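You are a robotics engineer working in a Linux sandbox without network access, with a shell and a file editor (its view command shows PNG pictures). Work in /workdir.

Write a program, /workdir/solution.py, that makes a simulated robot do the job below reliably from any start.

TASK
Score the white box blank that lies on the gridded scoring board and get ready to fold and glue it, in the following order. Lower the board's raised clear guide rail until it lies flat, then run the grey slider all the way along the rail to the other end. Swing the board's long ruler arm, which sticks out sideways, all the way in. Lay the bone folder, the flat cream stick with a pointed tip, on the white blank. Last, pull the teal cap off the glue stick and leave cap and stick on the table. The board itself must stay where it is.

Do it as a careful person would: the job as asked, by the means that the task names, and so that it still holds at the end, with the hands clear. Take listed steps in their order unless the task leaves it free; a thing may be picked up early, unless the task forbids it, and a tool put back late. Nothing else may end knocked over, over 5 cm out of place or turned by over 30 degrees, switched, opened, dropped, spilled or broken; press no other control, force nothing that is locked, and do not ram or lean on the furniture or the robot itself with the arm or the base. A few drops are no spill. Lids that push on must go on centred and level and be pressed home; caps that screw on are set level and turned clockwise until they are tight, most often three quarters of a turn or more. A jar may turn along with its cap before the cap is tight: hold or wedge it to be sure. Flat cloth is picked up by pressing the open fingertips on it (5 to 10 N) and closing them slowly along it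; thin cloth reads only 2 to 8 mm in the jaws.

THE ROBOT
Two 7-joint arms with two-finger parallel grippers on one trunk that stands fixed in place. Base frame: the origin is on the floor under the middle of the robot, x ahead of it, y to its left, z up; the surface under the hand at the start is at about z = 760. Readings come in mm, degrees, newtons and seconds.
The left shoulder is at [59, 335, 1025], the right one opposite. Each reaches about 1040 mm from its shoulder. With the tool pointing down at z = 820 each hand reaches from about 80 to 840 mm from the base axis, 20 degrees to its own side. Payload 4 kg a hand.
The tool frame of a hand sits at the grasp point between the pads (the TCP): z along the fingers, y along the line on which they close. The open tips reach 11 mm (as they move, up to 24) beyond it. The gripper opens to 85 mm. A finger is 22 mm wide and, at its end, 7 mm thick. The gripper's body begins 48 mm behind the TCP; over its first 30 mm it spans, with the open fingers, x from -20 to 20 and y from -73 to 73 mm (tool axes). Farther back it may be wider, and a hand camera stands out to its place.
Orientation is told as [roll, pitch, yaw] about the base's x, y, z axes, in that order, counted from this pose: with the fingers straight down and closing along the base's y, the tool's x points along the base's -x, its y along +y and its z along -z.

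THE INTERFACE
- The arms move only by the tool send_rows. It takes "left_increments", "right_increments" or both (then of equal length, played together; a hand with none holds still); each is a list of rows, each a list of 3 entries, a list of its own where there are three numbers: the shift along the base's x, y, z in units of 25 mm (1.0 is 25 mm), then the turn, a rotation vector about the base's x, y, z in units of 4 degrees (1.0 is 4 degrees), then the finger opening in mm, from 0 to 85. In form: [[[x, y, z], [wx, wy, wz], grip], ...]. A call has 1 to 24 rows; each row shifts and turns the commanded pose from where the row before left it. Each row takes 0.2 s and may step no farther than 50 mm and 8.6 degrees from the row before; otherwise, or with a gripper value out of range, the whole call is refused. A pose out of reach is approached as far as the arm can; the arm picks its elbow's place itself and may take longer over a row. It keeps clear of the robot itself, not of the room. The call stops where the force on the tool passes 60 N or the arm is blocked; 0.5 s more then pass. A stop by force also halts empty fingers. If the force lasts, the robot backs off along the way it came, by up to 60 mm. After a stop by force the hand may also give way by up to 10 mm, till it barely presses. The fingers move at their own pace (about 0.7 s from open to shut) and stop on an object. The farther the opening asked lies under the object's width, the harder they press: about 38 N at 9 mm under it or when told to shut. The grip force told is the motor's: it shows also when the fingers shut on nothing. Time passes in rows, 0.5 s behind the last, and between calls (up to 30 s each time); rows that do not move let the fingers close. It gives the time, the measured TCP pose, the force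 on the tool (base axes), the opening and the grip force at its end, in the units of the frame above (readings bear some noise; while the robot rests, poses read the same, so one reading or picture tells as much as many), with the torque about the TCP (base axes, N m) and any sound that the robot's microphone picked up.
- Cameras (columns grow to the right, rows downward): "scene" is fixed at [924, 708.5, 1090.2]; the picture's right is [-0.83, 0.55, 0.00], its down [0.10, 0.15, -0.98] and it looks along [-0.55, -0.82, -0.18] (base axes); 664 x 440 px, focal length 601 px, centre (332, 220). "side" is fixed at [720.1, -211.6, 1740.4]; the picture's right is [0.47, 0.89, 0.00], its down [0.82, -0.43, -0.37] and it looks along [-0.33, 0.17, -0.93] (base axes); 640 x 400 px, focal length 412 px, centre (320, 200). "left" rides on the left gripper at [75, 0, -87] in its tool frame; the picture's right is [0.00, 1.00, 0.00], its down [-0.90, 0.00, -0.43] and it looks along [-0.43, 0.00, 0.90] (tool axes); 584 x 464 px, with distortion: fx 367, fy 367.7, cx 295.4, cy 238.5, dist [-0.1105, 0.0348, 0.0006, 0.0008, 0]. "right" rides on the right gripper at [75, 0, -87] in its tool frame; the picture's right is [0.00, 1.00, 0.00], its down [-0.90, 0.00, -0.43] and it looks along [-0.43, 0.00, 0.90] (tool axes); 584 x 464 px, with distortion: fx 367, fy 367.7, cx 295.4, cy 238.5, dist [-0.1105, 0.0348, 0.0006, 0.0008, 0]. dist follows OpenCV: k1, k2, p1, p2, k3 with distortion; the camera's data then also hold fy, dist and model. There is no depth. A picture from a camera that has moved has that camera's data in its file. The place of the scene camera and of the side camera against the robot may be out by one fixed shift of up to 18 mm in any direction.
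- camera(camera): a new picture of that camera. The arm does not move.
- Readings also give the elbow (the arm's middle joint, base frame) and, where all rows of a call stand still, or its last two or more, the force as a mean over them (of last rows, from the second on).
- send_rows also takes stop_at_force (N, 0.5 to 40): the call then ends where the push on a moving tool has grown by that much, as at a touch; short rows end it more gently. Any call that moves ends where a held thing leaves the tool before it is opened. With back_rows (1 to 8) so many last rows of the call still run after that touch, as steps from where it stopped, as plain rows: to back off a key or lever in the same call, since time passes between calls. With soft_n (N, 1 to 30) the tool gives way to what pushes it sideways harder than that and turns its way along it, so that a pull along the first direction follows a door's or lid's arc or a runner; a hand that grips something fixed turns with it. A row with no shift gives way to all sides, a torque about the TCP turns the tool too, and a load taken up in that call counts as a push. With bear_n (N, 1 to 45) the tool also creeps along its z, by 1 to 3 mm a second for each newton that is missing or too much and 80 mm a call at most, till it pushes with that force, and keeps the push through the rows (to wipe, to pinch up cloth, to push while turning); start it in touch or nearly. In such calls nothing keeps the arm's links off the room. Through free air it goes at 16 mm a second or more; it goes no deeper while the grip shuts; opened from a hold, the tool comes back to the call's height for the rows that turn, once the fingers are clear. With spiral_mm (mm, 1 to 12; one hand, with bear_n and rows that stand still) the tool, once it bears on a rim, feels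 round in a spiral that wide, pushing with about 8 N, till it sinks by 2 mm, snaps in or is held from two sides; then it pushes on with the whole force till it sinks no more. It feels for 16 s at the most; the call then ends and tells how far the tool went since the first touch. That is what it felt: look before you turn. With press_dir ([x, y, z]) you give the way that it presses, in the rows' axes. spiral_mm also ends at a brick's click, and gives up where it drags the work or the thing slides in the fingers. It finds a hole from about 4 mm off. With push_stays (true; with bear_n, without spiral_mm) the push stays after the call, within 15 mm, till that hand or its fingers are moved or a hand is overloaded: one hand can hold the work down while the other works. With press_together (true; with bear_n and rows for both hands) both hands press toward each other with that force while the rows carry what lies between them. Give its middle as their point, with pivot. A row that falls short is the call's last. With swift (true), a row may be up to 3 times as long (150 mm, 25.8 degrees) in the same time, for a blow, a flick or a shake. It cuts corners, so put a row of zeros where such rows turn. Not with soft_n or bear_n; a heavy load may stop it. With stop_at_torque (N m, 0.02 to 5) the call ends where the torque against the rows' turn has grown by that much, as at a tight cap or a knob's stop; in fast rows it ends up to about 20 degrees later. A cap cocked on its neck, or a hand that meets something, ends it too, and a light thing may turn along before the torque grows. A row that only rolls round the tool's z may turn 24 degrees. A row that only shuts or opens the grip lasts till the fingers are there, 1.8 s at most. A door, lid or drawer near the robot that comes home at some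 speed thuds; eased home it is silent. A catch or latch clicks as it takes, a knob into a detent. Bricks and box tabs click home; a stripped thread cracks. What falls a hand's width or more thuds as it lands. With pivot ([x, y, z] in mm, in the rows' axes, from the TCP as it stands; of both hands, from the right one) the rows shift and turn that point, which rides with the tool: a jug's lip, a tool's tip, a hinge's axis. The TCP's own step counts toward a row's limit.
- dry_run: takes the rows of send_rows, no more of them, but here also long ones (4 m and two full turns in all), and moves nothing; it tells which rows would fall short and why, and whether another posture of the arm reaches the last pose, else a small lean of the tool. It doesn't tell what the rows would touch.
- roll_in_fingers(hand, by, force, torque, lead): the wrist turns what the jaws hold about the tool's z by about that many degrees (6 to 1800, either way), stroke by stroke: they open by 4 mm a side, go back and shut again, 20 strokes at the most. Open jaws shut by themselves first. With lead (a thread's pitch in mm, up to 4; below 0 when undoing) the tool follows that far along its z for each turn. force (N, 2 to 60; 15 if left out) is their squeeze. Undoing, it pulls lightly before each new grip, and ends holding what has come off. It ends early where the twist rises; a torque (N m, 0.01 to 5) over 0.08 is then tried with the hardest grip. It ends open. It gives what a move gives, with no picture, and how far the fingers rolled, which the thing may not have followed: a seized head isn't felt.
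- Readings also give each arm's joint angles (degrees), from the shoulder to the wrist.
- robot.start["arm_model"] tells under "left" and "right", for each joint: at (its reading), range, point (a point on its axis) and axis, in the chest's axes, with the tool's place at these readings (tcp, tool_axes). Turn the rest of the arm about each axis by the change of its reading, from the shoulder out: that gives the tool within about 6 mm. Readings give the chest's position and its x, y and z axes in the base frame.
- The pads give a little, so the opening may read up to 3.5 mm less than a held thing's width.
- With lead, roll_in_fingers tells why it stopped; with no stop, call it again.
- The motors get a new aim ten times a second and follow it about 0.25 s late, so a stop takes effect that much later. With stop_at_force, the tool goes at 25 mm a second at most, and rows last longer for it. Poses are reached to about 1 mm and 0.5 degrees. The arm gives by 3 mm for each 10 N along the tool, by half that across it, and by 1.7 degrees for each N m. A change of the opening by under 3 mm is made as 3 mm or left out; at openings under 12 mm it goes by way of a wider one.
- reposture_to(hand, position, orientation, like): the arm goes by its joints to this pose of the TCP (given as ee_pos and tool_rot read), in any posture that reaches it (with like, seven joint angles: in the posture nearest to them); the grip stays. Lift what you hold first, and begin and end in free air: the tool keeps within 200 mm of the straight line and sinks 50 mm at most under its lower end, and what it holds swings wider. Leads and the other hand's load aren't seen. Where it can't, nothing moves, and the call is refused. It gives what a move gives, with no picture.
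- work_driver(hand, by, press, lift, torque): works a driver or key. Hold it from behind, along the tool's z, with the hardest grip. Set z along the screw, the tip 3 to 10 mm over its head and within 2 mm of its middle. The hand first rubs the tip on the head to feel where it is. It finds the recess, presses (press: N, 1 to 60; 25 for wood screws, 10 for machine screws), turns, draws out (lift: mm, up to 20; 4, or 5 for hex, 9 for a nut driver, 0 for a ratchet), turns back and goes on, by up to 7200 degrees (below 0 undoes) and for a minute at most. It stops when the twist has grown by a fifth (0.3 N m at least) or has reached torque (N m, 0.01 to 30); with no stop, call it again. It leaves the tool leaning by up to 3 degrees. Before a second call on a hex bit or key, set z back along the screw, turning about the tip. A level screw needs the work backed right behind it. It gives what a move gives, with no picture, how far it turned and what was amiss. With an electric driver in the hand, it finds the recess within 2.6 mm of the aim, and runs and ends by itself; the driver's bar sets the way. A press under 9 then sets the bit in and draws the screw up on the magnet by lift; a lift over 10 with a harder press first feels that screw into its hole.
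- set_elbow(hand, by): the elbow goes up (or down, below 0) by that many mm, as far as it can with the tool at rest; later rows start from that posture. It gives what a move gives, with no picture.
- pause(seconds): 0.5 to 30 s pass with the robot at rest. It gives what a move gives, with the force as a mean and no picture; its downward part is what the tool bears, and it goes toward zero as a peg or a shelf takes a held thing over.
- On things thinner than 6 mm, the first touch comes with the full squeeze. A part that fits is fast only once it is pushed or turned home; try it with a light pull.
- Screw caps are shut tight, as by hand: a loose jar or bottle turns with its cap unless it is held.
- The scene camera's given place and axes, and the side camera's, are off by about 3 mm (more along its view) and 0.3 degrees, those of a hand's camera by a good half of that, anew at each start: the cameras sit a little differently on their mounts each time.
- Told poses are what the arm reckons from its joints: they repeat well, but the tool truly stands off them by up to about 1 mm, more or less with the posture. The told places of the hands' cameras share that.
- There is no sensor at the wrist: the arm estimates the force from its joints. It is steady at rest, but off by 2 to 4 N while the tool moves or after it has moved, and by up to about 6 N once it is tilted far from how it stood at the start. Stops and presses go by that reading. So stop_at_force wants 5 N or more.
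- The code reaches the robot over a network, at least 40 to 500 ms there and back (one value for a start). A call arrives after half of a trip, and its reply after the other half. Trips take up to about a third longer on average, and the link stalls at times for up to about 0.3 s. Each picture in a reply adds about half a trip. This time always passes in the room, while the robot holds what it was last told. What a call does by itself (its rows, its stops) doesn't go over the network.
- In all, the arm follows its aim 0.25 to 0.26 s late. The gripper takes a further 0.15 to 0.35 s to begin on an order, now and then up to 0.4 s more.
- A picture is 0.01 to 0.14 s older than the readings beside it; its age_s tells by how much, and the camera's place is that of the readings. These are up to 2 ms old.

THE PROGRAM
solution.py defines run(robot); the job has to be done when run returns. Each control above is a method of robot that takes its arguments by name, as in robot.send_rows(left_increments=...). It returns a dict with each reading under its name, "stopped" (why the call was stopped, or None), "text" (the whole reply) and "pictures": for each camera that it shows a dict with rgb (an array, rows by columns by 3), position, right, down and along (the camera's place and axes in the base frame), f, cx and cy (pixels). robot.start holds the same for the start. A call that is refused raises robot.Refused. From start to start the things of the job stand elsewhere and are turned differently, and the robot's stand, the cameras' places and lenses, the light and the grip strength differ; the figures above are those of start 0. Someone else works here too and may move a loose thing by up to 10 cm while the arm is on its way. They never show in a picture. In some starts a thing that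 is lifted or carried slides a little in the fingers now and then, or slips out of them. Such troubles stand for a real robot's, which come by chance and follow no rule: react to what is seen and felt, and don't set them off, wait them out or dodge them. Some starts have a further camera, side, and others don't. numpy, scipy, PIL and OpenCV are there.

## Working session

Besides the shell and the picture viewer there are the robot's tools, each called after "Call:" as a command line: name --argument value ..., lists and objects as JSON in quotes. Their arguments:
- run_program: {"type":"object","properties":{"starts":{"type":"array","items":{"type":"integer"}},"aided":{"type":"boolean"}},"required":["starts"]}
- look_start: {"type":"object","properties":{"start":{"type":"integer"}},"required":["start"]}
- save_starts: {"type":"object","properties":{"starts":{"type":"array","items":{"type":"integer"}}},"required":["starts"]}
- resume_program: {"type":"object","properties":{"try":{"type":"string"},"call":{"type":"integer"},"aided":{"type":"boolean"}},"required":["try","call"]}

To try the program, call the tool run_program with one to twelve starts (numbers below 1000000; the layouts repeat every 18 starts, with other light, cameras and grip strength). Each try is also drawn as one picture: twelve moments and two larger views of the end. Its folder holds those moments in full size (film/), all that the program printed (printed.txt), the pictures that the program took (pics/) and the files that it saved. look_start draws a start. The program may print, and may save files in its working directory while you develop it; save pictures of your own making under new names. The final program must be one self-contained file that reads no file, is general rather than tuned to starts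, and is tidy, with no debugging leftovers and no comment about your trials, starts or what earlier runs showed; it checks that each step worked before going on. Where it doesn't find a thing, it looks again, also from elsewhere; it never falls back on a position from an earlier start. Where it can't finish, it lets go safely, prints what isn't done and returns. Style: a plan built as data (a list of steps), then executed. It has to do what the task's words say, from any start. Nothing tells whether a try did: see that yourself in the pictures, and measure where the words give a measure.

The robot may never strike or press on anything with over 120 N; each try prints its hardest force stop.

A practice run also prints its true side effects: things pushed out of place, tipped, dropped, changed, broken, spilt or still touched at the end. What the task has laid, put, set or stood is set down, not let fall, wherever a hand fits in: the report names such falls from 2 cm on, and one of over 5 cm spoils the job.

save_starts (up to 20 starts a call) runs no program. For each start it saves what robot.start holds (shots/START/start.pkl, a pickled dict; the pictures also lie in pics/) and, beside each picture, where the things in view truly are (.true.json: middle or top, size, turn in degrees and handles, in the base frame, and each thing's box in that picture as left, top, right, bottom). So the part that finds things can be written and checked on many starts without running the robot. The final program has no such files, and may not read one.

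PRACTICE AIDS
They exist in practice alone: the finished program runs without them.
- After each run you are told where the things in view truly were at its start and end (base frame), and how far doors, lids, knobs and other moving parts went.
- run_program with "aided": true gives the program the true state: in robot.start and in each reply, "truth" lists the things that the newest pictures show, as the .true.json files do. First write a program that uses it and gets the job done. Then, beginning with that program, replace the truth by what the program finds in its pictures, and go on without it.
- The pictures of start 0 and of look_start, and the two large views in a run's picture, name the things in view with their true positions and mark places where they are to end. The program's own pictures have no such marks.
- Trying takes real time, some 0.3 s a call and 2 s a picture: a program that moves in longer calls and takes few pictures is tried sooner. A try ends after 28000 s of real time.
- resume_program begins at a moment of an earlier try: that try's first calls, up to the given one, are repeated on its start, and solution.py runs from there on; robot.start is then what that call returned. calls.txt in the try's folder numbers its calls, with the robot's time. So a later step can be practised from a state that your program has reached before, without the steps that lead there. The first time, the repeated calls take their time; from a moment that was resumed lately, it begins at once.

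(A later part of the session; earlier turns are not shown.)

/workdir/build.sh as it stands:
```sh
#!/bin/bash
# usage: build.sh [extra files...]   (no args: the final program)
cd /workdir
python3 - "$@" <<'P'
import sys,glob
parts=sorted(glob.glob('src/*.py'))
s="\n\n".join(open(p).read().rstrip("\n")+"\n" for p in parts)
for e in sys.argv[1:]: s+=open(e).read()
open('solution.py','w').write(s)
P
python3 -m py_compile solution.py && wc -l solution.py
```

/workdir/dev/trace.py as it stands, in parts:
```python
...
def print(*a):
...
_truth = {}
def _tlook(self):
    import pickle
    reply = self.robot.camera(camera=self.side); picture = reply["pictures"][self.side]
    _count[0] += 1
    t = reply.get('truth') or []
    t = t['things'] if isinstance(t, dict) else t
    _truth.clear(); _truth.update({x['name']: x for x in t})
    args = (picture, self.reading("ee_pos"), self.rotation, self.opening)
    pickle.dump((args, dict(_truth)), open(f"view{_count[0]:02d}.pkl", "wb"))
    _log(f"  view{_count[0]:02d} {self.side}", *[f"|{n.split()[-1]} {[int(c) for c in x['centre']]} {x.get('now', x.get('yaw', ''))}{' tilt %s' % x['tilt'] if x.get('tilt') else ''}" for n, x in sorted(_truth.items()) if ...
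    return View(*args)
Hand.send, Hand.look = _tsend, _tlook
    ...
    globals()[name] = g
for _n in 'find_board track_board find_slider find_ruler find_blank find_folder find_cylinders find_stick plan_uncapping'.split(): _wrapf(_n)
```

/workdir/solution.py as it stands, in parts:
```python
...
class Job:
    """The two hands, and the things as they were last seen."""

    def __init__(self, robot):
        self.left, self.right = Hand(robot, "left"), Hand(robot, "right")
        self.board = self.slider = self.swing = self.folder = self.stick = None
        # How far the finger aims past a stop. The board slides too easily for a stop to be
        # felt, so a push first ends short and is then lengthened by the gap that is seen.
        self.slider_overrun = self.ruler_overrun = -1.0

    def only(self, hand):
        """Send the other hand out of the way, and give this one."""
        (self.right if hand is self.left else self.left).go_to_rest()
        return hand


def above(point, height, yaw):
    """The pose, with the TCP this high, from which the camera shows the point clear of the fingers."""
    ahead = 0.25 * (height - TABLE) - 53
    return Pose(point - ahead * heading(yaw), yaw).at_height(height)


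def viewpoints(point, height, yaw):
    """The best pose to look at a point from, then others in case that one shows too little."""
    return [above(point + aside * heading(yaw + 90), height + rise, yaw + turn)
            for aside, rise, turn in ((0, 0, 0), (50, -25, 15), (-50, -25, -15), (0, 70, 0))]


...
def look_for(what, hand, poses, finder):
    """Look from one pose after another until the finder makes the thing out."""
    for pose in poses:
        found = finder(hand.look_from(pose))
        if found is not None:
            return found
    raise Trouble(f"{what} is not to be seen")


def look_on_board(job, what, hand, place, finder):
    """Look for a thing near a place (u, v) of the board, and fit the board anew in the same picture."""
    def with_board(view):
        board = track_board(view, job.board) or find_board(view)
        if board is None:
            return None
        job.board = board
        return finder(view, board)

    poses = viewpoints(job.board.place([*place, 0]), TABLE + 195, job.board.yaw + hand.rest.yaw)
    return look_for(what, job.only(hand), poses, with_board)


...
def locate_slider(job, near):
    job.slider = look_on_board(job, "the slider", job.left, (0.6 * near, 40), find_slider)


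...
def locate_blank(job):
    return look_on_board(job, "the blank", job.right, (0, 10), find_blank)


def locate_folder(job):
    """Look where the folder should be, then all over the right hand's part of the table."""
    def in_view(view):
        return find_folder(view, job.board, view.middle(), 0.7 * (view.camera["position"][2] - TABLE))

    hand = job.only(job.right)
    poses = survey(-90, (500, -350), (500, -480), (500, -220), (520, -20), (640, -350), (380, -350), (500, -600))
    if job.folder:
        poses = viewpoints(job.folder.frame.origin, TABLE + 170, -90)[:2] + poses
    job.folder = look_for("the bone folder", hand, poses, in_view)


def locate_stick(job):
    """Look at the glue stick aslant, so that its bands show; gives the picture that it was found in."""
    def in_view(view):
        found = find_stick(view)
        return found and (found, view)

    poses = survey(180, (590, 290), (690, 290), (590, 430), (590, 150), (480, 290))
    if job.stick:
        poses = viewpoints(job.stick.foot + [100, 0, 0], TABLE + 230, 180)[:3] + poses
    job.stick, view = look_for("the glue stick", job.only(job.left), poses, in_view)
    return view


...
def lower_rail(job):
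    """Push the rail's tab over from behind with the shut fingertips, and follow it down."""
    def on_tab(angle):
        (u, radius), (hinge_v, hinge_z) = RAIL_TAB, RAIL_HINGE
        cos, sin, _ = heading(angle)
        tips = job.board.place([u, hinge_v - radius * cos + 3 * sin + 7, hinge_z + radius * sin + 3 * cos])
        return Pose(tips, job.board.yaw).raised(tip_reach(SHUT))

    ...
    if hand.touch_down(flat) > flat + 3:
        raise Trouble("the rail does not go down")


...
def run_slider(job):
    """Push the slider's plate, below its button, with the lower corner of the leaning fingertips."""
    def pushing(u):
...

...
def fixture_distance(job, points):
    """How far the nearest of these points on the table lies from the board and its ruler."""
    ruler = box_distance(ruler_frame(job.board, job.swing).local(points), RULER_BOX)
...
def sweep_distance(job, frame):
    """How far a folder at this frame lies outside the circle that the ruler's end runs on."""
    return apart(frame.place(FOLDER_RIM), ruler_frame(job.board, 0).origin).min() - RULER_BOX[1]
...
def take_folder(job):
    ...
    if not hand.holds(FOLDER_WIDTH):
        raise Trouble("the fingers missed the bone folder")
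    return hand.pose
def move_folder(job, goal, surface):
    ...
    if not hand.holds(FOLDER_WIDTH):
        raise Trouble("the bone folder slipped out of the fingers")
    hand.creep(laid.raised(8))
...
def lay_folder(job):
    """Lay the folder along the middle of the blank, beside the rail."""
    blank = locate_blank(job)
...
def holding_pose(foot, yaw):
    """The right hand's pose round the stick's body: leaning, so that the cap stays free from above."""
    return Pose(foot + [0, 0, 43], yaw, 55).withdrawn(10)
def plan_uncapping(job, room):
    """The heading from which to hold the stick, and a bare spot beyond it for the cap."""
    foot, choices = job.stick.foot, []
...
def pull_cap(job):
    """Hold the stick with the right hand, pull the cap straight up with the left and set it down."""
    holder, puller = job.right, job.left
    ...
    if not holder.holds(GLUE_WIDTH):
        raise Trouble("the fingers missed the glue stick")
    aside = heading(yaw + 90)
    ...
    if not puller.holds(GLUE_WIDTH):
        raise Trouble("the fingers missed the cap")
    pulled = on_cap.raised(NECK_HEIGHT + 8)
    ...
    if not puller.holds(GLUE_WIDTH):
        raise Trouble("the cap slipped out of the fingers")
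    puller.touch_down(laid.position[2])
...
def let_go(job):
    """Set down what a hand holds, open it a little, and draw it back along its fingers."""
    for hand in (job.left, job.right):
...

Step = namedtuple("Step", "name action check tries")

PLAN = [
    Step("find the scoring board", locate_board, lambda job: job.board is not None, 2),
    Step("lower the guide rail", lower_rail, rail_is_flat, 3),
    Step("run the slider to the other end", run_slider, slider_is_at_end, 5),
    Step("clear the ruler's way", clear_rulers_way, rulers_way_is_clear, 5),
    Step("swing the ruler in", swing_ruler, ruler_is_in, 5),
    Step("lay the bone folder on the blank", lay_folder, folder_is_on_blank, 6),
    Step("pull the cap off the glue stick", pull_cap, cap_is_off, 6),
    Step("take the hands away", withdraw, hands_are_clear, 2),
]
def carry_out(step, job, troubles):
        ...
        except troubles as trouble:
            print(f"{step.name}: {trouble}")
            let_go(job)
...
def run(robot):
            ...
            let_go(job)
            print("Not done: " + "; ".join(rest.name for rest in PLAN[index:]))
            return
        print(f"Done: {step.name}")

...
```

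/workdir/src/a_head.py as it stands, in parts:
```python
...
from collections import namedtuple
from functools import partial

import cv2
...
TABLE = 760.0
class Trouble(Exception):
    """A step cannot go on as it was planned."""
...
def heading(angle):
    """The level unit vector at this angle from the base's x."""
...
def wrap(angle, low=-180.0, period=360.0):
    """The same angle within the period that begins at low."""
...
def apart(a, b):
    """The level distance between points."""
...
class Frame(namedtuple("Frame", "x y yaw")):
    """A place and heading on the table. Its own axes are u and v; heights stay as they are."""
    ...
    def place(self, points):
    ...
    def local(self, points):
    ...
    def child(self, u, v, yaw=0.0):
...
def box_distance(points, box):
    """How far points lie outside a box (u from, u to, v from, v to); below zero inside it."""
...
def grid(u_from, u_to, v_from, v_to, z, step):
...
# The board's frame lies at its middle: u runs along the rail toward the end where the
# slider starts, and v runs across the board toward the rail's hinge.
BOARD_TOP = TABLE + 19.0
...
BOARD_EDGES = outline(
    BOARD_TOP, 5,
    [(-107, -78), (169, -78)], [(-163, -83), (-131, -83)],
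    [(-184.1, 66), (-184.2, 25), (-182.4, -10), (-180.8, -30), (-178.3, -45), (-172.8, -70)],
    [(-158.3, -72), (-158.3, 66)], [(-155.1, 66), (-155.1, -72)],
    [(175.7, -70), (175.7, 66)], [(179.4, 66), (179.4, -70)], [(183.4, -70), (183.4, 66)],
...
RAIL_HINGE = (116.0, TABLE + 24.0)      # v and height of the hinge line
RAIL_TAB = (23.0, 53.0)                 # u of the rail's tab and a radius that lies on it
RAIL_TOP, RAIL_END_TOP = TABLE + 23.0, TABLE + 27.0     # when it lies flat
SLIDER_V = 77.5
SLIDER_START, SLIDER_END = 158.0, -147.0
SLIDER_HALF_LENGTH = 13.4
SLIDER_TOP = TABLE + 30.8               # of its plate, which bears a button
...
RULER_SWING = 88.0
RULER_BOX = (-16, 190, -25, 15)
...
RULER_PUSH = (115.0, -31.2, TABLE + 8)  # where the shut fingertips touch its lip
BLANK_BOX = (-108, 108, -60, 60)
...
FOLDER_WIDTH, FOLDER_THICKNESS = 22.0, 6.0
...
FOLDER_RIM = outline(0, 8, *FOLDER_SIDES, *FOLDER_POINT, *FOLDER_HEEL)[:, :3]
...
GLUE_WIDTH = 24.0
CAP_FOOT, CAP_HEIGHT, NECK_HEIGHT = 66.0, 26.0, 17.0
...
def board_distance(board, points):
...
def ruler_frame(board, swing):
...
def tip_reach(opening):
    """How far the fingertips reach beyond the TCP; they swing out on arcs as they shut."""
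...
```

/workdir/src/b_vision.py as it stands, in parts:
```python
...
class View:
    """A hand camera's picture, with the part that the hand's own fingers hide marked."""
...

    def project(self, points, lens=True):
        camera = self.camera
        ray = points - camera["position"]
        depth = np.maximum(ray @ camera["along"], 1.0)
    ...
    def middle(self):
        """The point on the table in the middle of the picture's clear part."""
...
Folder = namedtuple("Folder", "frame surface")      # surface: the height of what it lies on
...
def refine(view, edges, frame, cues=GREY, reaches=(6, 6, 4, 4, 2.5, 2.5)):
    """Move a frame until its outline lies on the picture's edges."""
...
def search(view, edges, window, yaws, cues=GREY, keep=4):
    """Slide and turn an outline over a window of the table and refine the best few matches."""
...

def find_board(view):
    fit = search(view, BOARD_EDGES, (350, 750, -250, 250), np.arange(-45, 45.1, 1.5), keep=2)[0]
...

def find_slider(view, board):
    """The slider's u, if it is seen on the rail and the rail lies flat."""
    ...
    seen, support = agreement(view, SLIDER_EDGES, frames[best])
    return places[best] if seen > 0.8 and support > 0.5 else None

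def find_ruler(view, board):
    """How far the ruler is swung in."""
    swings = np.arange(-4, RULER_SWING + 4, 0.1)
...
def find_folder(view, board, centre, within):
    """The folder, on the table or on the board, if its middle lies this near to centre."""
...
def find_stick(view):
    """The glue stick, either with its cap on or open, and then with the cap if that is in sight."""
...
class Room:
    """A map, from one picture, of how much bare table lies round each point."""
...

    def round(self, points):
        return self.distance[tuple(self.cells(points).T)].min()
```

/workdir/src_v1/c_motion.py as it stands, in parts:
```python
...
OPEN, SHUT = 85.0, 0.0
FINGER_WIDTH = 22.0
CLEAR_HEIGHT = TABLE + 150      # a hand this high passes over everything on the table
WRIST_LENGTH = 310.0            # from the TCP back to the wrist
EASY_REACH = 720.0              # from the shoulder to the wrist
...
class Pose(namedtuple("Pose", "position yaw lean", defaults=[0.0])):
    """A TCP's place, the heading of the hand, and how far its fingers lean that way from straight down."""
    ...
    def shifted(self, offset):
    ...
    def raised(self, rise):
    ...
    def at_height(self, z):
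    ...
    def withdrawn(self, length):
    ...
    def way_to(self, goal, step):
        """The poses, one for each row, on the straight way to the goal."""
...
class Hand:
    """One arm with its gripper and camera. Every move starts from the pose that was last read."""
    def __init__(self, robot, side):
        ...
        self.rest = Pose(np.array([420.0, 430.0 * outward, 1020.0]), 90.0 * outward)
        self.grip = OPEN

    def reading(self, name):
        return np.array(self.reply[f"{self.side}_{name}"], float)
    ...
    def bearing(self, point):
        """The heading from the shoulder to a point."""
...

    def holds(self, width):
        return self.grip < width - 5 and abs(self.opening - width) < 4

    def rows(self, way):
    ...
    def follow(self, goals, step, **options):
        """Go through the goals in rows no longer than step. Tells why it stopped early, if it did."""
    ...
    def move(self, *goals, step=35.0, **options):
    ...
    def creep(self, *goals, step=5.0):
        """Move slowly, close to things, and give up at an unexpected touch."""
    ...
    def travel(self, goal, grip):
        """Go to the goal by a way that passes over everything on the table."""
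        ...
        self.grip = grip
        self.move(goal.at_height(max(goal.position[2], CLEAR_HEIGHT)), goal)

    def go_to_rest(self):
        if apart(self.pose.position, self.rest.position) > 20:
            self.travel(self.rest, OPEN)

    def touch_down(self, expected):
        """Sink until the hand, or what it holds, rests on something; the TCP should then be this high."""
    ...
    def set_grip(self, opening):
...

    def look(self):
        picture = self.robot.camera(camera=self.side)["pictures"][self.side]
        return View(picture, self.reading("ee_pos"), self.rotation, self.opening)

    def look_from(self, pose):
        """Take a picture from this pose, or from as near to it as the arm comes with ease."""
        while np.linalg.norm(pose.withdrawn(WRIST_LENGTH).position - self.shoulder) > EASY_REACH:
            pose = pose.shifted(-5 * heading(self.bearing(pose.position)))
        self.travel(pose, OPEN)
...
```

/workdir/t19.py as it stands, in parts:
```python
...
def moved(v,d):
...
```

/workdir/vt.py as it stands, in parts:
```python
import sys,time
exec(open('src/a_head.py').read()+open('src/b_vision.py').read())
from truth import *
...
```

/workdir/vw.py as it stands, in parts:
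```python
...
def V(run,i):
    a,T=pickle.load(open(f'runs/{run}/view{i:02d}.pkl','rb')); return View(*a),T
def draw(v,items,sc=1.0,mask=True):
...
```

```bash
cd /workdir && python3 - <<'E'
def sub(path, old, new):
    s=open(path).read(); assert s.count(old)==1,(path,old,s.count(old)); open(path,'w').write(s.replace(old,new))
sub('src/a_head.py','from functools import partial\n','from copy import copy\nfrom functools import partial\n')
P='src/b_vision.py'
sub(P,'''    def project(self, points, lens=True):
''','''    def moved(self, offset):
        """The same picture, taken as if the camera sat this much farther along its view."""
        view = copy(self)
        view.camera = {**self.camera, "position": self.camera["position"] + offset * self.camera["along"]}
        return view

    def project(self, points, lens=True):
''')
s=open(P).read()
a=s.index('def find_board(view):'); b=s.index('def find_slider(')
s=s[:a]+'''def fit_board(view, near=None):
    """Fit the board near a frame, or wherever it lies."""
    near = near or search(view, BOARD_EDGES, (350, 750, -250, 250), np.arange(-45, 45.1, 1.5), keep=2)[0].frame
    # Its far end has two like lines, so the fit is begun from either side of them as well.
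    return max((refine(view, BOARD_EDGES, near.child(u, 0)) for u in (0, -7, 7)), key=lambda fit: fit.support)


def find_board(view, near=None):
    fit = fit_board(view, near)
    return fit.frame if fit.seen > 0.25 and fit.support > 0.6 else None


def gauge_on_board(view):
    """The board's frame and, told by its size, how far along its view the camera sits off its given place."""
    near, seen, _ = fit_board(view)
    if seen < 0.85:
        return None
    offsets = np.arange(-12, 12.1, 1.0)
    fits = [fit_board(view.moved(offset), near) for offset in offsets]
    supports = np.array([fit.support for fit in fits])
    best = round(np.median(np.flatnonzero(supports > supports.max() - 0.05)))
    return (fits[best].frame, offsets[best]) if supports[best] > 0.7 else None


'''+s[b:]
s=s.replace('return places[best] if seen > 0.8 and support > 0.5 else None','return places[best] if seen > 0.8 and support > 0.6 else None')
s=s.replace('''    def round(self, points):
''','''    def clearance(self, points):
''')
open(P,'w').write(s)

P='src/c_motion.py'
sub(P,'''        self.grip = OPEN

    def reading''','''        self.easy_posture = self.reading("joint angles")
        self.grip = OPEN
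        self.camera_offset = 0.0

    def reading''')
sub(P,'''    def holds(self, width):
        return self.grip < width - 5 and abs(self.opening - width) < 4
''','''    def within_reach(self, pose):
        """The pose, drawn toward the shoulder as far as the arm needs to come there with ease."""
        while apart(pose.position, self.shoulder) > 400 and \\
                np.linalg.norm(pose.withdrawn(WRIST_LENGTH).position - self.shoulder) > EASY_REACH:
            pose = pose.shifted(-5 * heading(self.bearing(pose.position)))
        return pose

    @property
    def loaded(self):
        """Whether the fingers have stopped on something."""
        return self.grip + 4 < self.opening < 38

    def holds(self, width):
        return self.loaded and abs(self.opening - width) < 4
''')
sub(P,'''        self.move(goal.at_height(max(goal.position[2], CLEAR_HEIGHT)), goal)

    def go_to_rest(self):
        if apart(self.pose.position, self.rest.position) > 20:
            self.travel(self.rest, OPEN)
''','''        way = self.pose.way_to(goal.at_height(max(goal.position[2], CLEAR_HEIGHT)), 33)
        self.move(*map(self.within_reach, way), goal)

    def go_to_rest(self):
        """Go out of the other hand's way, and bring back the elbow if it has swung inward."""
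        if apart(self.pose.position, self.rest.position) > 20:
            self.travel(self.rest, OPEN)
        if abs(self.reading("joint angles")[2] - self.easy_posture[2]) > 40:
            self.reply = self.robot.reposture_to(hand=self.side, position=self.rest.position.tolist(),
                                                 orientation=[0, 0, self.rest.yaw], like=self.easy_posture.tolist())
''')
s=open(P).read()
a=s.index('    def look(self):')
s=s[:a]+'''    def look(self):
        picture = self.robot.camera(camera=self.side)["pictures"][self.side]
        return View(picture, self.reading("ee_pos"), self.rotation, self.opening).moved(self.camera_offset)

    def look_from(self, pose):
        self.travel(self.within_reach(pose), OPEN)
        return self.look()
'''
open(P,'w').write(s)
E
cat > src/d_job.py <<'E'
# ---------------------------------------------------------------- looking for things

class Job:
    """The two hands, and the things as they were last seen."""

    def __init__(self, robot):
        self.robot = robot
        self.left, self.right = Hand(robot, "left"), Hand(robot, "right")
        self.board = self.slider = self.swing = self.folder = self.stick = None
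        self.slider_aim = self.ruler_aim = None

    def only(self, hand):
        """Send the other hand out of the way, and give this one."""
        (self.right if hand is self.left else self.left).go_to_rest()
        return hand


def above(point, height, yaw):
    """The pose, with the TCP this high, from which the camera shows the point clear of the fingers."""
    ahead = 0.25 * (height - TABLE) - 53
    return Pose(point - ahead * heading(yaw), yaw).at_height(height)


def viewpoints(point, height, yaw):
    """The best pose to look at a point from, then others in case that one shows too little."""
    return [above(point + aside * heading(yaw + 90), height + rise, yaw + turn)
            for aside, rise, turn in ((0, 0, 0), (50, -25, 15), (-50, -25, -15), (0, 70, 0))]


def survey(yaw, *places):
    return [above(np.array([x, y, 0.0]), TABLE + 270, yaw) for x, y in places]


def look_for(what, hand, poses, finder):
    """Look from one pose after another until the finder makes the thing out."""
    for pose in poses:
        found = finder(hand.look_from(pose))
        if found is not None:
            return found
    raise Trouble(f"{what} is not to be seen")


def look_on_board(job, what, hand, place, finder):
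    """Look for a thing near a place (u, v) of the board, and fit the board anew in the same picture."""
    def with_board(view):
        board = find_board(view, job.board) or find_board(view)
        if board is None:
            return None
        job.board = board
        return finder(view, board)

    poses = viewpoints(job.board.place([*place, 0]), TABLE + 195, job.board.yaw + hand.rest.yaw)
    return look_for(what, job.only(hand), poses, with_board)


def locate_board(job):
    """Look at the whole board with each hand, which also gauges that hand's camera."""
    for hand in (job.right, job.left):
        places = [job.board[:2]] if job.board else []
        poses = survey(hand.rest.yaw, *places, (540, 0), (540, 90), (540, -90), (620, 0), (440, 0))
        job.board, offset = look_for("the board", job.only(hand), poses, gauge_on_board)
        hand.camera_offset += offset


def locate_slider(job, near):
    job.slider = look_on_board(job, "the slider", job.left, (0.6 * near, 40), find_slider)


def locate_ruler(job):
    job.swing = look_on_board(job, "the ruler", job.right, (-70, -130), find_ruler)


def locate_blank(job):
    return look_on_board(job, "the blank", job.right, (0, 10), find_blank)


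def locate_folder(job):
    """Look where the folder should be, then all over the right hand's part of the table."""
    def in_view(view):
        return find_folder(view, job.board, view.middle(), 0.7 * (view.camera["position"][2] - TABLE))

    poses = survey(-90, (500, -350), (500, -480), (500, -220), (520, -20), (640, -350), (380, -350), (500, -600))
    if job.folder:
        poses = viewpoints(job.folder.frame.origin, TABLE + 170, -90)[:2] + poses
    job.folder = look_for("the bone folder", job.only(job.right), poses, in_view)


def locate_stick(job):
    """Look at the glue stick aslant, so that its bands show; gives the picture that it was found in."""
    def in_view(view):
        found = find_stick(view)
        return found and (found, view)

    poses = survey(180, (590, 290), (690, 290), (590, 430), (590, 150), (480, 290))
    if job.stick:
        poses = viewpoints(job.stick.foot + [100, 0, 0], TABLE + 230, 180)[:3] + poses
    job.stick, view = look_for("the glue stick", job.only(job.left), poses, in_view)
    return view


# ---------------------------------------------------------------- the rail, the slider and the ruler

def lower_rail(job):
    """Push the rail's tab over from behind with the shut fingertips, and follow it down."""
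    def on_tab(angle):
        (u, radius), (hinge_v, hinge_z) = RAIL_TAB, RAIL_HINGE
        cos, sin, _ = heading(angle)
        tips = job.board.place([u, hinge_v - radius * cos + 3 * sin + 7, hinge_z + radius * sin + 3 * cos])
        return Pose(tips, job.board.yaw).raised(tip_reach(SHUT))

    hand = job.only(job.left)
    hand.travel(on_tab(105).raised(25), SHUT)
    hand.creep(*[on_tab(angle) for angle in range(105, 5, -4)])
    flat = RAIL_TOP + tip_reach(SHUT)
    if hand.touch_down(flat) > flat + 3:
        raise Trouble("the rail does not go down")


def rail_is_flat(job):
    """The slider shows in its place on the board only when the rail is down."""
    locate_slider(job, SLIDER_START)
    return job.slider is not None


Aim = namedtuple("Aim", "board overrun")


def next_aim(last, board, gap):
    """The board's frame for a push against a stop, and how far past the stop the finger aims.

    The board slides too easily for a stop to be felt. So a first push ends short, and the next
    is longer by the gap that is then seen. A wide gap means that the finger slipped off instead.
    """
    if last is None or apart(last.board.origin, board.origin) > 10:
        return Aim(board, -3.0)
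    return last._replace(overrun=min(last.overrun + gap + 0.5, 7.0)) if gap < 12 else last


def run_slider(job):
    """Push the slider's plate, below its button, with the lower corner of the leaning fingertips."""
    board, overrun = job.slider_aim = next_aim(job.slider_aim, job.board, job.slider - SLIDER_END)

    def pushing(u):
        floor = RAIL_END_TOP if u > SLIDER_START - 8 else RAIL_TOP
        corner = Pose(board.place([u + SLIDER_HALF_LENGTH, SLIDER_V, (floor + SLIDER_TOP) / 2]), board.yaw, 20)
        return corner.shifted(-corner.rotation @ [FINGER_WIDTH / 2, 0, tip_reach(SHUT)])

    hand = job.only(job.left)
    start, end = job.slider + 8, SLIDER_END - overrun
    hand.travel(pushing(start).raised(20), SHUT)
    hand.creep(pushing(start).raised(2))
    hand.creep(pushing(start))
    hand.creep(*[pushing(u) for u in np.arange(start, end + 6, -4.9)], pushing(end + 5))
    hand.creep(pushing(end), step=1.5)
    hand.move(pushing(end + 8).raised(3), pushing(end + 8).raised(25))


def slider_is_at_end(job):
    locate_slider(job, SLIDER_END)
    return job.slider - SLIDER_END < 1.0


def push_ruler(job, board, to, overrun):
    """Push the ruler's lip round its pivot with the shut fingertips, until it is swung in this far."""
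    def pushing(swing, ahead):
        frame = ruler_frame(board, swing)
        return Pose(frame.place(np.add(RULER_PUSH, [0, ahead, tip_reach(SHUT)])), frame.yaw)

    hand = job.only(job.right)
    start = min(job.swing, to - 3)
    hand.travel(pushing(start, -10).raised(25), SHUT)
    hand.creep(pushing(start, -10))
    hand.creep(*[pushing(swing, overrun) for swing in np.arange(start, to - 2.9, 2.0)])
    hand.creep(pushing(to, overrun), step=1.5)
    hand.move(pushing(to, -10), pushing(to, -10).raised(25))


def rulers_gap(job):
    """How far the ruler's lip still is from its stop, where it is pushed."""
    return np.radians(RULER_SWING - job.swing) * RULER_PUSH[0]


def swing_ruler_half_way(job):
    push_ruler(job, job.board, RULER_SWING / 2, 0.0)


def ruler_is_half_way(job):
    locate_ruler(job)
    return job.swing > RULER_SWING / 2 - 10


def swing_ruler_in(job):
    board, overrun = job.ruler_aim = next_aim(job.ruler_aim, job.board, rulers_gap(job))
    push_ruler(job, board, RULER_SWING, overrun)


def ruler_is_in(job):
    locate_ruler(job)
    return rulers_gap(job) < 1.0


# ---------------------------------------------------------------- the bone folder

def fixture_distance(job, points):
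    """How far the nearest of these points on the table lies from the board and its ruler."""
    ruler = box_distance(ruler_frame(job.board, job.swing).local(points), RULER_BOX)
    return min(board_distance(job.board, points).min(), ruler.min())


def sweep_distance(job, frame):
    """How far a folder at this frame lies outside the circle that the ruler's end runs on."""
    return apart(frame.place(FOLDER_RIM), ruler_frame(job.board, 0).origin).min() - RULER_BOX[1]


def way_out(job, length):
    """The shift of this length that takes the folder farthest from the board and its ruler."""
    rim = job.folder.frame.place(FOLDER_RIM)
    ways = [length * heading(angle) for angle in range(0, 360, 15)]
    return max(ways, key=lambda way: fixture_distance(job, rim + way))


def folder_grasp(job):
    """A pose that straddles the folder near its middle, and the widest opening that has room there."""
    frame, surface = job.folder

    def opening(u):
        fingers = frame.place([[u + du, v, 0] for du in (-12, 0, 12) for v in (-30, 30)])
        return 40 + 2 * min(fixture_distance(job, fingers), 0) if surface == TABLE else 40

    u = max((-6, -16, 4, -26, 14, -36, 24), key=opening)
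    yaw = wrap(frame.yaw, job.right.bearing(frame.origin) - 200, 180)
    return Pose(frame.place([u, 0, surface + tip_reach(FOLDER_WIDTH) + 1.5]), yaw), opening(u)


def drag_folder_out(job):
    """Draw the folder away from the board or the ruler with the shut fingertips pressed on it."""
    hand, (frame, surface) = job.right, job.folder
    on_top = Pose(frame.origin + way_out(job, 4), hand.pose.yaw).raised(surface + FOLDER_THICKNESS + tip_reach(SHUT))
    hand.set_grip(SHUT)
    hand.move(on_top.raised(25))
    hand.creep(on_top.raised(6))
    hand.touch_down(on_top.position[2])
    hand.move(hand.pose.shifted(way_out(job, 30)), step=3, bear_n=6)
    locate_folder(job)


def come_over_folder(job):
    """Come down over the folder in stages, looking each time. Tells whether it lay still meanwhile."""
    hand = job.only(job.right)
    hand.travel(folder_grasp(job)[0].raised(110), OPEN)
    for rise, within in ((110, 110), (35, 20)):
        hand.move(folder_grasp(job)[0].raised(rise))
        before = job.folder.frame
        found = find_folder(hand.look(), job.board, before.origin, within)
        if found is None:
            locate_folder(job)
            return False
        job.folder = found
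        if apart(found.frame.origin, before.origin) > 15 or abs(wrap(found.frame.yaw - before.yaw)) > 15:
            return False
    return True


def take_folder(job):
    """Grip the folder where it lies."""
    hand = job.right
    for _ in range(6):
        if come_over_folder(job):
            grasp, opening = folder_grasp(job)
            if opening > FOLDER_WIDTH + 8:
                break
            drag_folder_out(job)
    else:
        raise Trouble("the fingers do not get round the bone folder")
    hand.set_grip(opening)
    hand.move(grasp.raised(25))
    hand.creep(grasp.raised(6))
    hand.touch_down(grasp.position[2] - 2.5)
    hand.move(hand.pose.raised(2))
    hand.set_grip(SHUT)
    if not hand.holds(FOLDER_WIDTH):
        raise Trouble("the fingers missed the bone folder")


def put_folder(job, goal, surface):
    """Carry the gripped folder, low over the table and the board, to a frame and set it down."""
    hand, frame = job.right, job.folder.frame
    taken = hand.pose
    hang = taken.position[2] - job.folder.surface
    laid = Pose(goal.place(frame.local(taken.position)), taken.yaw + goal.yaw - frame.yaw).at_height(surface + hang)
    carrying = RAIL_TOP + 8 + hang
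    if job.folder.surface == TABLE and fixture_distance(job, frame.place(FOLDER_RIM)) < 5:
        hand.creep(taken.shifted(way_out(job, 15)).raised(1))
    hand.move(hand.pose.at_height(carrying), step=12)
    hand.move(laid.at_height(carrying), step=25)
    if not hand.holds(FOLDER_WIDTH):
        raise Trouble("the bone folder slipped out of the fingers")
    hand.creep(laid.raised(8))
    hand.touch_down(laid.position[2])
    hand.set_grip(FOLDER_WIDTH + 12)
    hand.move(hand.pose.raised(25), step=12)
    job.folder = Folder(goal, surface)


def parking_spot(job, room):
    """A frame for the folder, unturned, on bare table outside of the ruler's way."""
    frame = job.folder.frame

    def merit(spot):
        return min(room.clearance(spot.place(FOLDER_RIM)), 25) - 0.02 * apart(spot.origin, frame.origin)

    places = job.board.place(grid(-110, 60, -520, -300, 0, 10)).reshape(-1, 3)
    spots = [Frame(x, y, frame.yaw) for x, y, _ in places]
    return max((spot for spot in spots if sweep_distance(job, spot) > 30), key=merit)


def clear_rulers_way(job):
    """If the folder lies where the ruler will pass, put it down outside of its way."""
    if job.swing is None:
        locate_ruler(job)
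    locate_folder(job)
    if not rulers_way_is_clear(job):
        view = job.right.look_from(above(job.board.place([-60, -400, 0]), TABLE + 270, -90))
        room = Room(view, job.folder.frame.place(FOLDER_RIM))
        take_folder(job)
        put_folder(job, parking_spot(job, room), TABLE)
        locate_folder(job)


def rulers_way_is_clear(job):
    return job.folder is not None and sweep_distance(job, job.folder.frame) > 12


def lay_folder(job):
    """Lay the folder along the middle of the blank, beside the rail."""
    blank = locate_blank(job)
    take_folder(job)
    turn = wrap(blank.yaw - job.right.pose.yaw, -90, 180)
    put_folder(job, blank.child(0, -8)._replace(yaw=job.folder.frame.yaw + turn), BOARD_TOP + 1)


def folder_is_on_blank(job):
    blank = locate_blank(job)
    locate_folder(job)
    return box_distance(blank.local(job.folder.frame.place(FOLDER_RIM)), BLANK_BOX).max() < 0


# ---------------------------------------------------------------- the glue stick

def holding_pose(foot, yaw):
    """The right hand's pose round the stick's body: leaning, so that the cap stays free from above."""
    return Pose(foot + [0, 0, 43], yaw, 55).withdrawn(10)


def plan_uncapping(job, room):
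    """The heading from which to hold the stick, and a bare spot beyond it for the cap."""
    foot, choices = job.stick.foot, []
    for turn in range(0, -75, -5):
        yaw = job.right.bearing(foot) + turn
        camera = holding_pose(foot, yaw).position - 130 * heading(yaw)
        for ahead, aside, _ in grid(70, 111, -80, 81, 0, 10).reshape(-1, 3):
            spot = foot + ahead * heading(yaw) + aside * heading(yaw + 90)
            merit = (10 * min(board_distance(job.board, camera), 55) + min(room.clearance(spot), 35)
                     - 0.1 * abs(turn + 20) - 0.05 * apart(spot, foot))
            choices.append((merit, yaw, spot))
    return max(choices, key=lambda choice: choice[0])[1:]


def confirm_stick(job):
    """Look at the stick from where the left hand waits over it."""
    before, found = job.stick, find_stick(job.left.look())
    job.stick = found or before
    if found is None or apart(found.foot, before.foot) > 8:
        raise Trouble("the glue stick is not where it was")


def hold_stick(job, yaw):
    """Grip the stick's body with the right hand, while the left watches from above."""
    holder = job.right
    job.left.travel(Pose(job.stick.foot, yaw + 180).at_height(TABLE + 185), OPEN)
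    holder.travel(holding_pose(job.stick.foot, yaw).withdrawn(70), 60)
    confirm_stick(job)
    holder.creep(holding_pose(job.stick.foot, yaw))
    confirm_stick(job)
    holder.set_grip(GLUE_WIDTH - 12)
    if not holder.holds(GLUE_WIDTH):
        raise Trouble("the fingers missed the glue stick")


def pull_cap(job):
    """Hold the stick with the right hand, pull the cap straight up with the left and set it down."""
    holder, puller = job.right, job.left
    room = Room(locate_stick(job))
    if not job.stick.capped:
        return
    yaw, spot = plan_uncapping(job, room)
    hold_stick(job, yaw)
    aside = heading(yaw + 90)
    foot = job.stick.foot + aside * ((holder.pose.position - job.stick.foot) @ aside)
    on_cap = Pose(foot, yaw + 180).raised(CAP_FOOT + 3 + tip_reach(GLUE_WIDTH))
    puller.grip = 50
    puller.move(on_cap.raised(35), step=15)
    puller.creep(on_cap)
    puller.set_grip(GLUE_WIDTH - 9)
    if not puller.holds(GLUE_WIDTH):
        raise Trouble("the fingers missed the cap")
    pulled = on_cap.raised(NECK_HEIGHT + 8)
    puller.move(on_cap.raised(12), pulled, step=3)
    laid = Pose(spot, yaw + 180).at_height(on_cap.position[2] - CAP_FOOT)
    puller.move(laid.at_height(pulled.position[2]), laid.raised(12), step=15)
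    if not puller.holds(GLUE_WIDTH):
        raise Trouble("the cap slipped out of the fingers")
    puller.touch_down(laid.position[2])
    puller.set_grip(45)
    puller.move(puller.pose.at_height(TABLE + 185), step=20)
    holder.set_grip(60)
    holder.move(holder.pose.withdrawn(70), step=12)


def cap_is_off(job):
    locate_stick(job)
    return job.stick.loose_cap is not None


# ---------------------------------------------------------------- the plan

def withdraw(job):
    job.right.go_to_rest()
    job.left.go_to_rest()


def hands_are_clear(job):
    return all(hand.pose.position[2] > CLEAR_HEIGHT for hand in (job.left, job.right))


def let_go(job):
    """Set down what a hand holds, open it a little, and draw it back along its fingers."""
    for hand in (job.left, job.right):
        if hand.loaded:
            if hand.pose.lean < 10:
                hand.follow([hand.pose.at_height(TABLE)], 2.0, stop_at_force=5)
            hand.set_grip(min(hand.opening + 16, OPEN))
        if hand.pose.position[2] < CLEAR_HEIGHT - 5:
            hand.follow([hand.pose.withdrawn(70 if hand.pose.lean > 30 else CLEAR_HEIGHT - hand.pose.position[2])], 12)


Step = namedtuple("Step", "name action check tries")

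PLAN = [
    Step("find the scoring board", locate_board, lambda job: job.board is not None, 2),
    Step("lower the guide rail", lower_rail, rail_is_flat, 3),
    Step("run the slider to the other end", run_slider, slider_is_at_end, 5),
    Step("clear the ruler's way", clear_rulers_way, rulers_way_is_clear, 6),
    Step("swing the ruler half way in", swing_ruler_half_way, ruler_is_half_way, 3),
    Step("see that the ruler's way is still clear", clear_rulers_way, rulers_way_is_clear, 6),
    Step("swing the ruler all the way in", swing_ruler_in, ruler_is_in, 5),
    Step("lay the bone folder on the blank", lay_folder, folder_is_on_blank, 6),
    Step("pull the cap off the glue stick", pull_cap, cap_is_off, 6),
    Step("take the hands away", withdraw, hands_are_clear, 2),
]


def attempt(step, part, job):
    """Run a step's action or check. Tells whether that went well, and lets go if it broke off."""
    try:
        return part(job) in (None, True)
    except (Trouble, job.robot.Refused) as trouble:
        print(f"{step.name}: {trouble}")
        let_go(job)
        return False


def carry_out(step, job):
    """The check follows a failed action too, so that the next try starts from a fresh look."""
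    for _ in range(step.tries):
        acted = attempt(step, step.action, job)
        if attempt(step, step.check, job) and acted:
            return True
    return False


def run(robot):
    job = Job(robot)
    for index, step in enumerate(PLAN):
        if not carry_out(step, job):
            let_go(job)
            print("Not done: " + "; ".join(rest.name for rest in PLAN[index:]))
            return
        print(f"Done: {step.name}")
E
sed -i "s/    return View(\*args)$/    return View(*args).moved(self.camera_offset)/; s/'find_board track_board find_slider/'find_board gauge_on_board find_slider/" dev/trace.py
python3 - <<'E'
s=open('/workdir/dev/trace.py').read()
s=s.replace("pickle.dump((args, dict(_truth))","_truth['_offset'] = self.camera_offset\n    pickle.dump((args, dict(_truth))")
s=s.replace("for n, x in sorted(_truth.items()) if n in","for n, x in sorted(_truth.items(), key=lambda k: k[0]) if n in")
open('/workdir/dev/trace.py','w').write(s)
s=open('/workdir/vw.py').read()
s=s.replace("return View(*a),T","return View(*a).moved(T.get('_offset',0)),T")
open('/workdir/vw.py','w').write(s)
E
./build.sh dev/trace.py; cat > t20.py <<'E'
from vw import *
for run,i in [('010_start101',1),('010_start102',1),('010_start107',1),('010_start104',7),('010_start103',8)]:
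    t=time.time(); print(run,gauge_on_board(V(run,i)[0]),time.time()-t)
E
python3 t20.py | sed 's/np.float64//g'
```

```text
1151 solution.py
010_start101 (Frame(x=(550.4023766423238), y=(1.3426339919617174), yaw=(0.04547628317017398)), (4.0)) 6.17115044593811
010_start102 (Frame(x=(598.062512976016), y=(-51.83951403034503), yaw=(-0.4340222618676402)), (-6.0)) 6.2618088722229
010_start107 (Frame(x=(551.8924370781608), y=(-1.5503739977343756), yaw=(-0.006348215683735408)), (4.0)) 6.382397174835205
010_start104 (Frame(x=(551.1531018713707), y=(49.11905959751215), yaw=(-0.09822158362403138)), (6.0)) 4.358415365219116
010_start103 (Frame(x=(550.5500557428595), y=(0.11628867872722644), yaw=(-0.05279816635460472)), (4.0)) 6.099163770675659
```

```bash
cd /workdir && sed -i 's/offsets = np.arange(-12, 12.1, 1.0)/offsets = np.arange(-12, 12.1, 1.5)/' src/b_vision.py && ./build.sh dev/trace.py
```

```text
1151 solution.py
```

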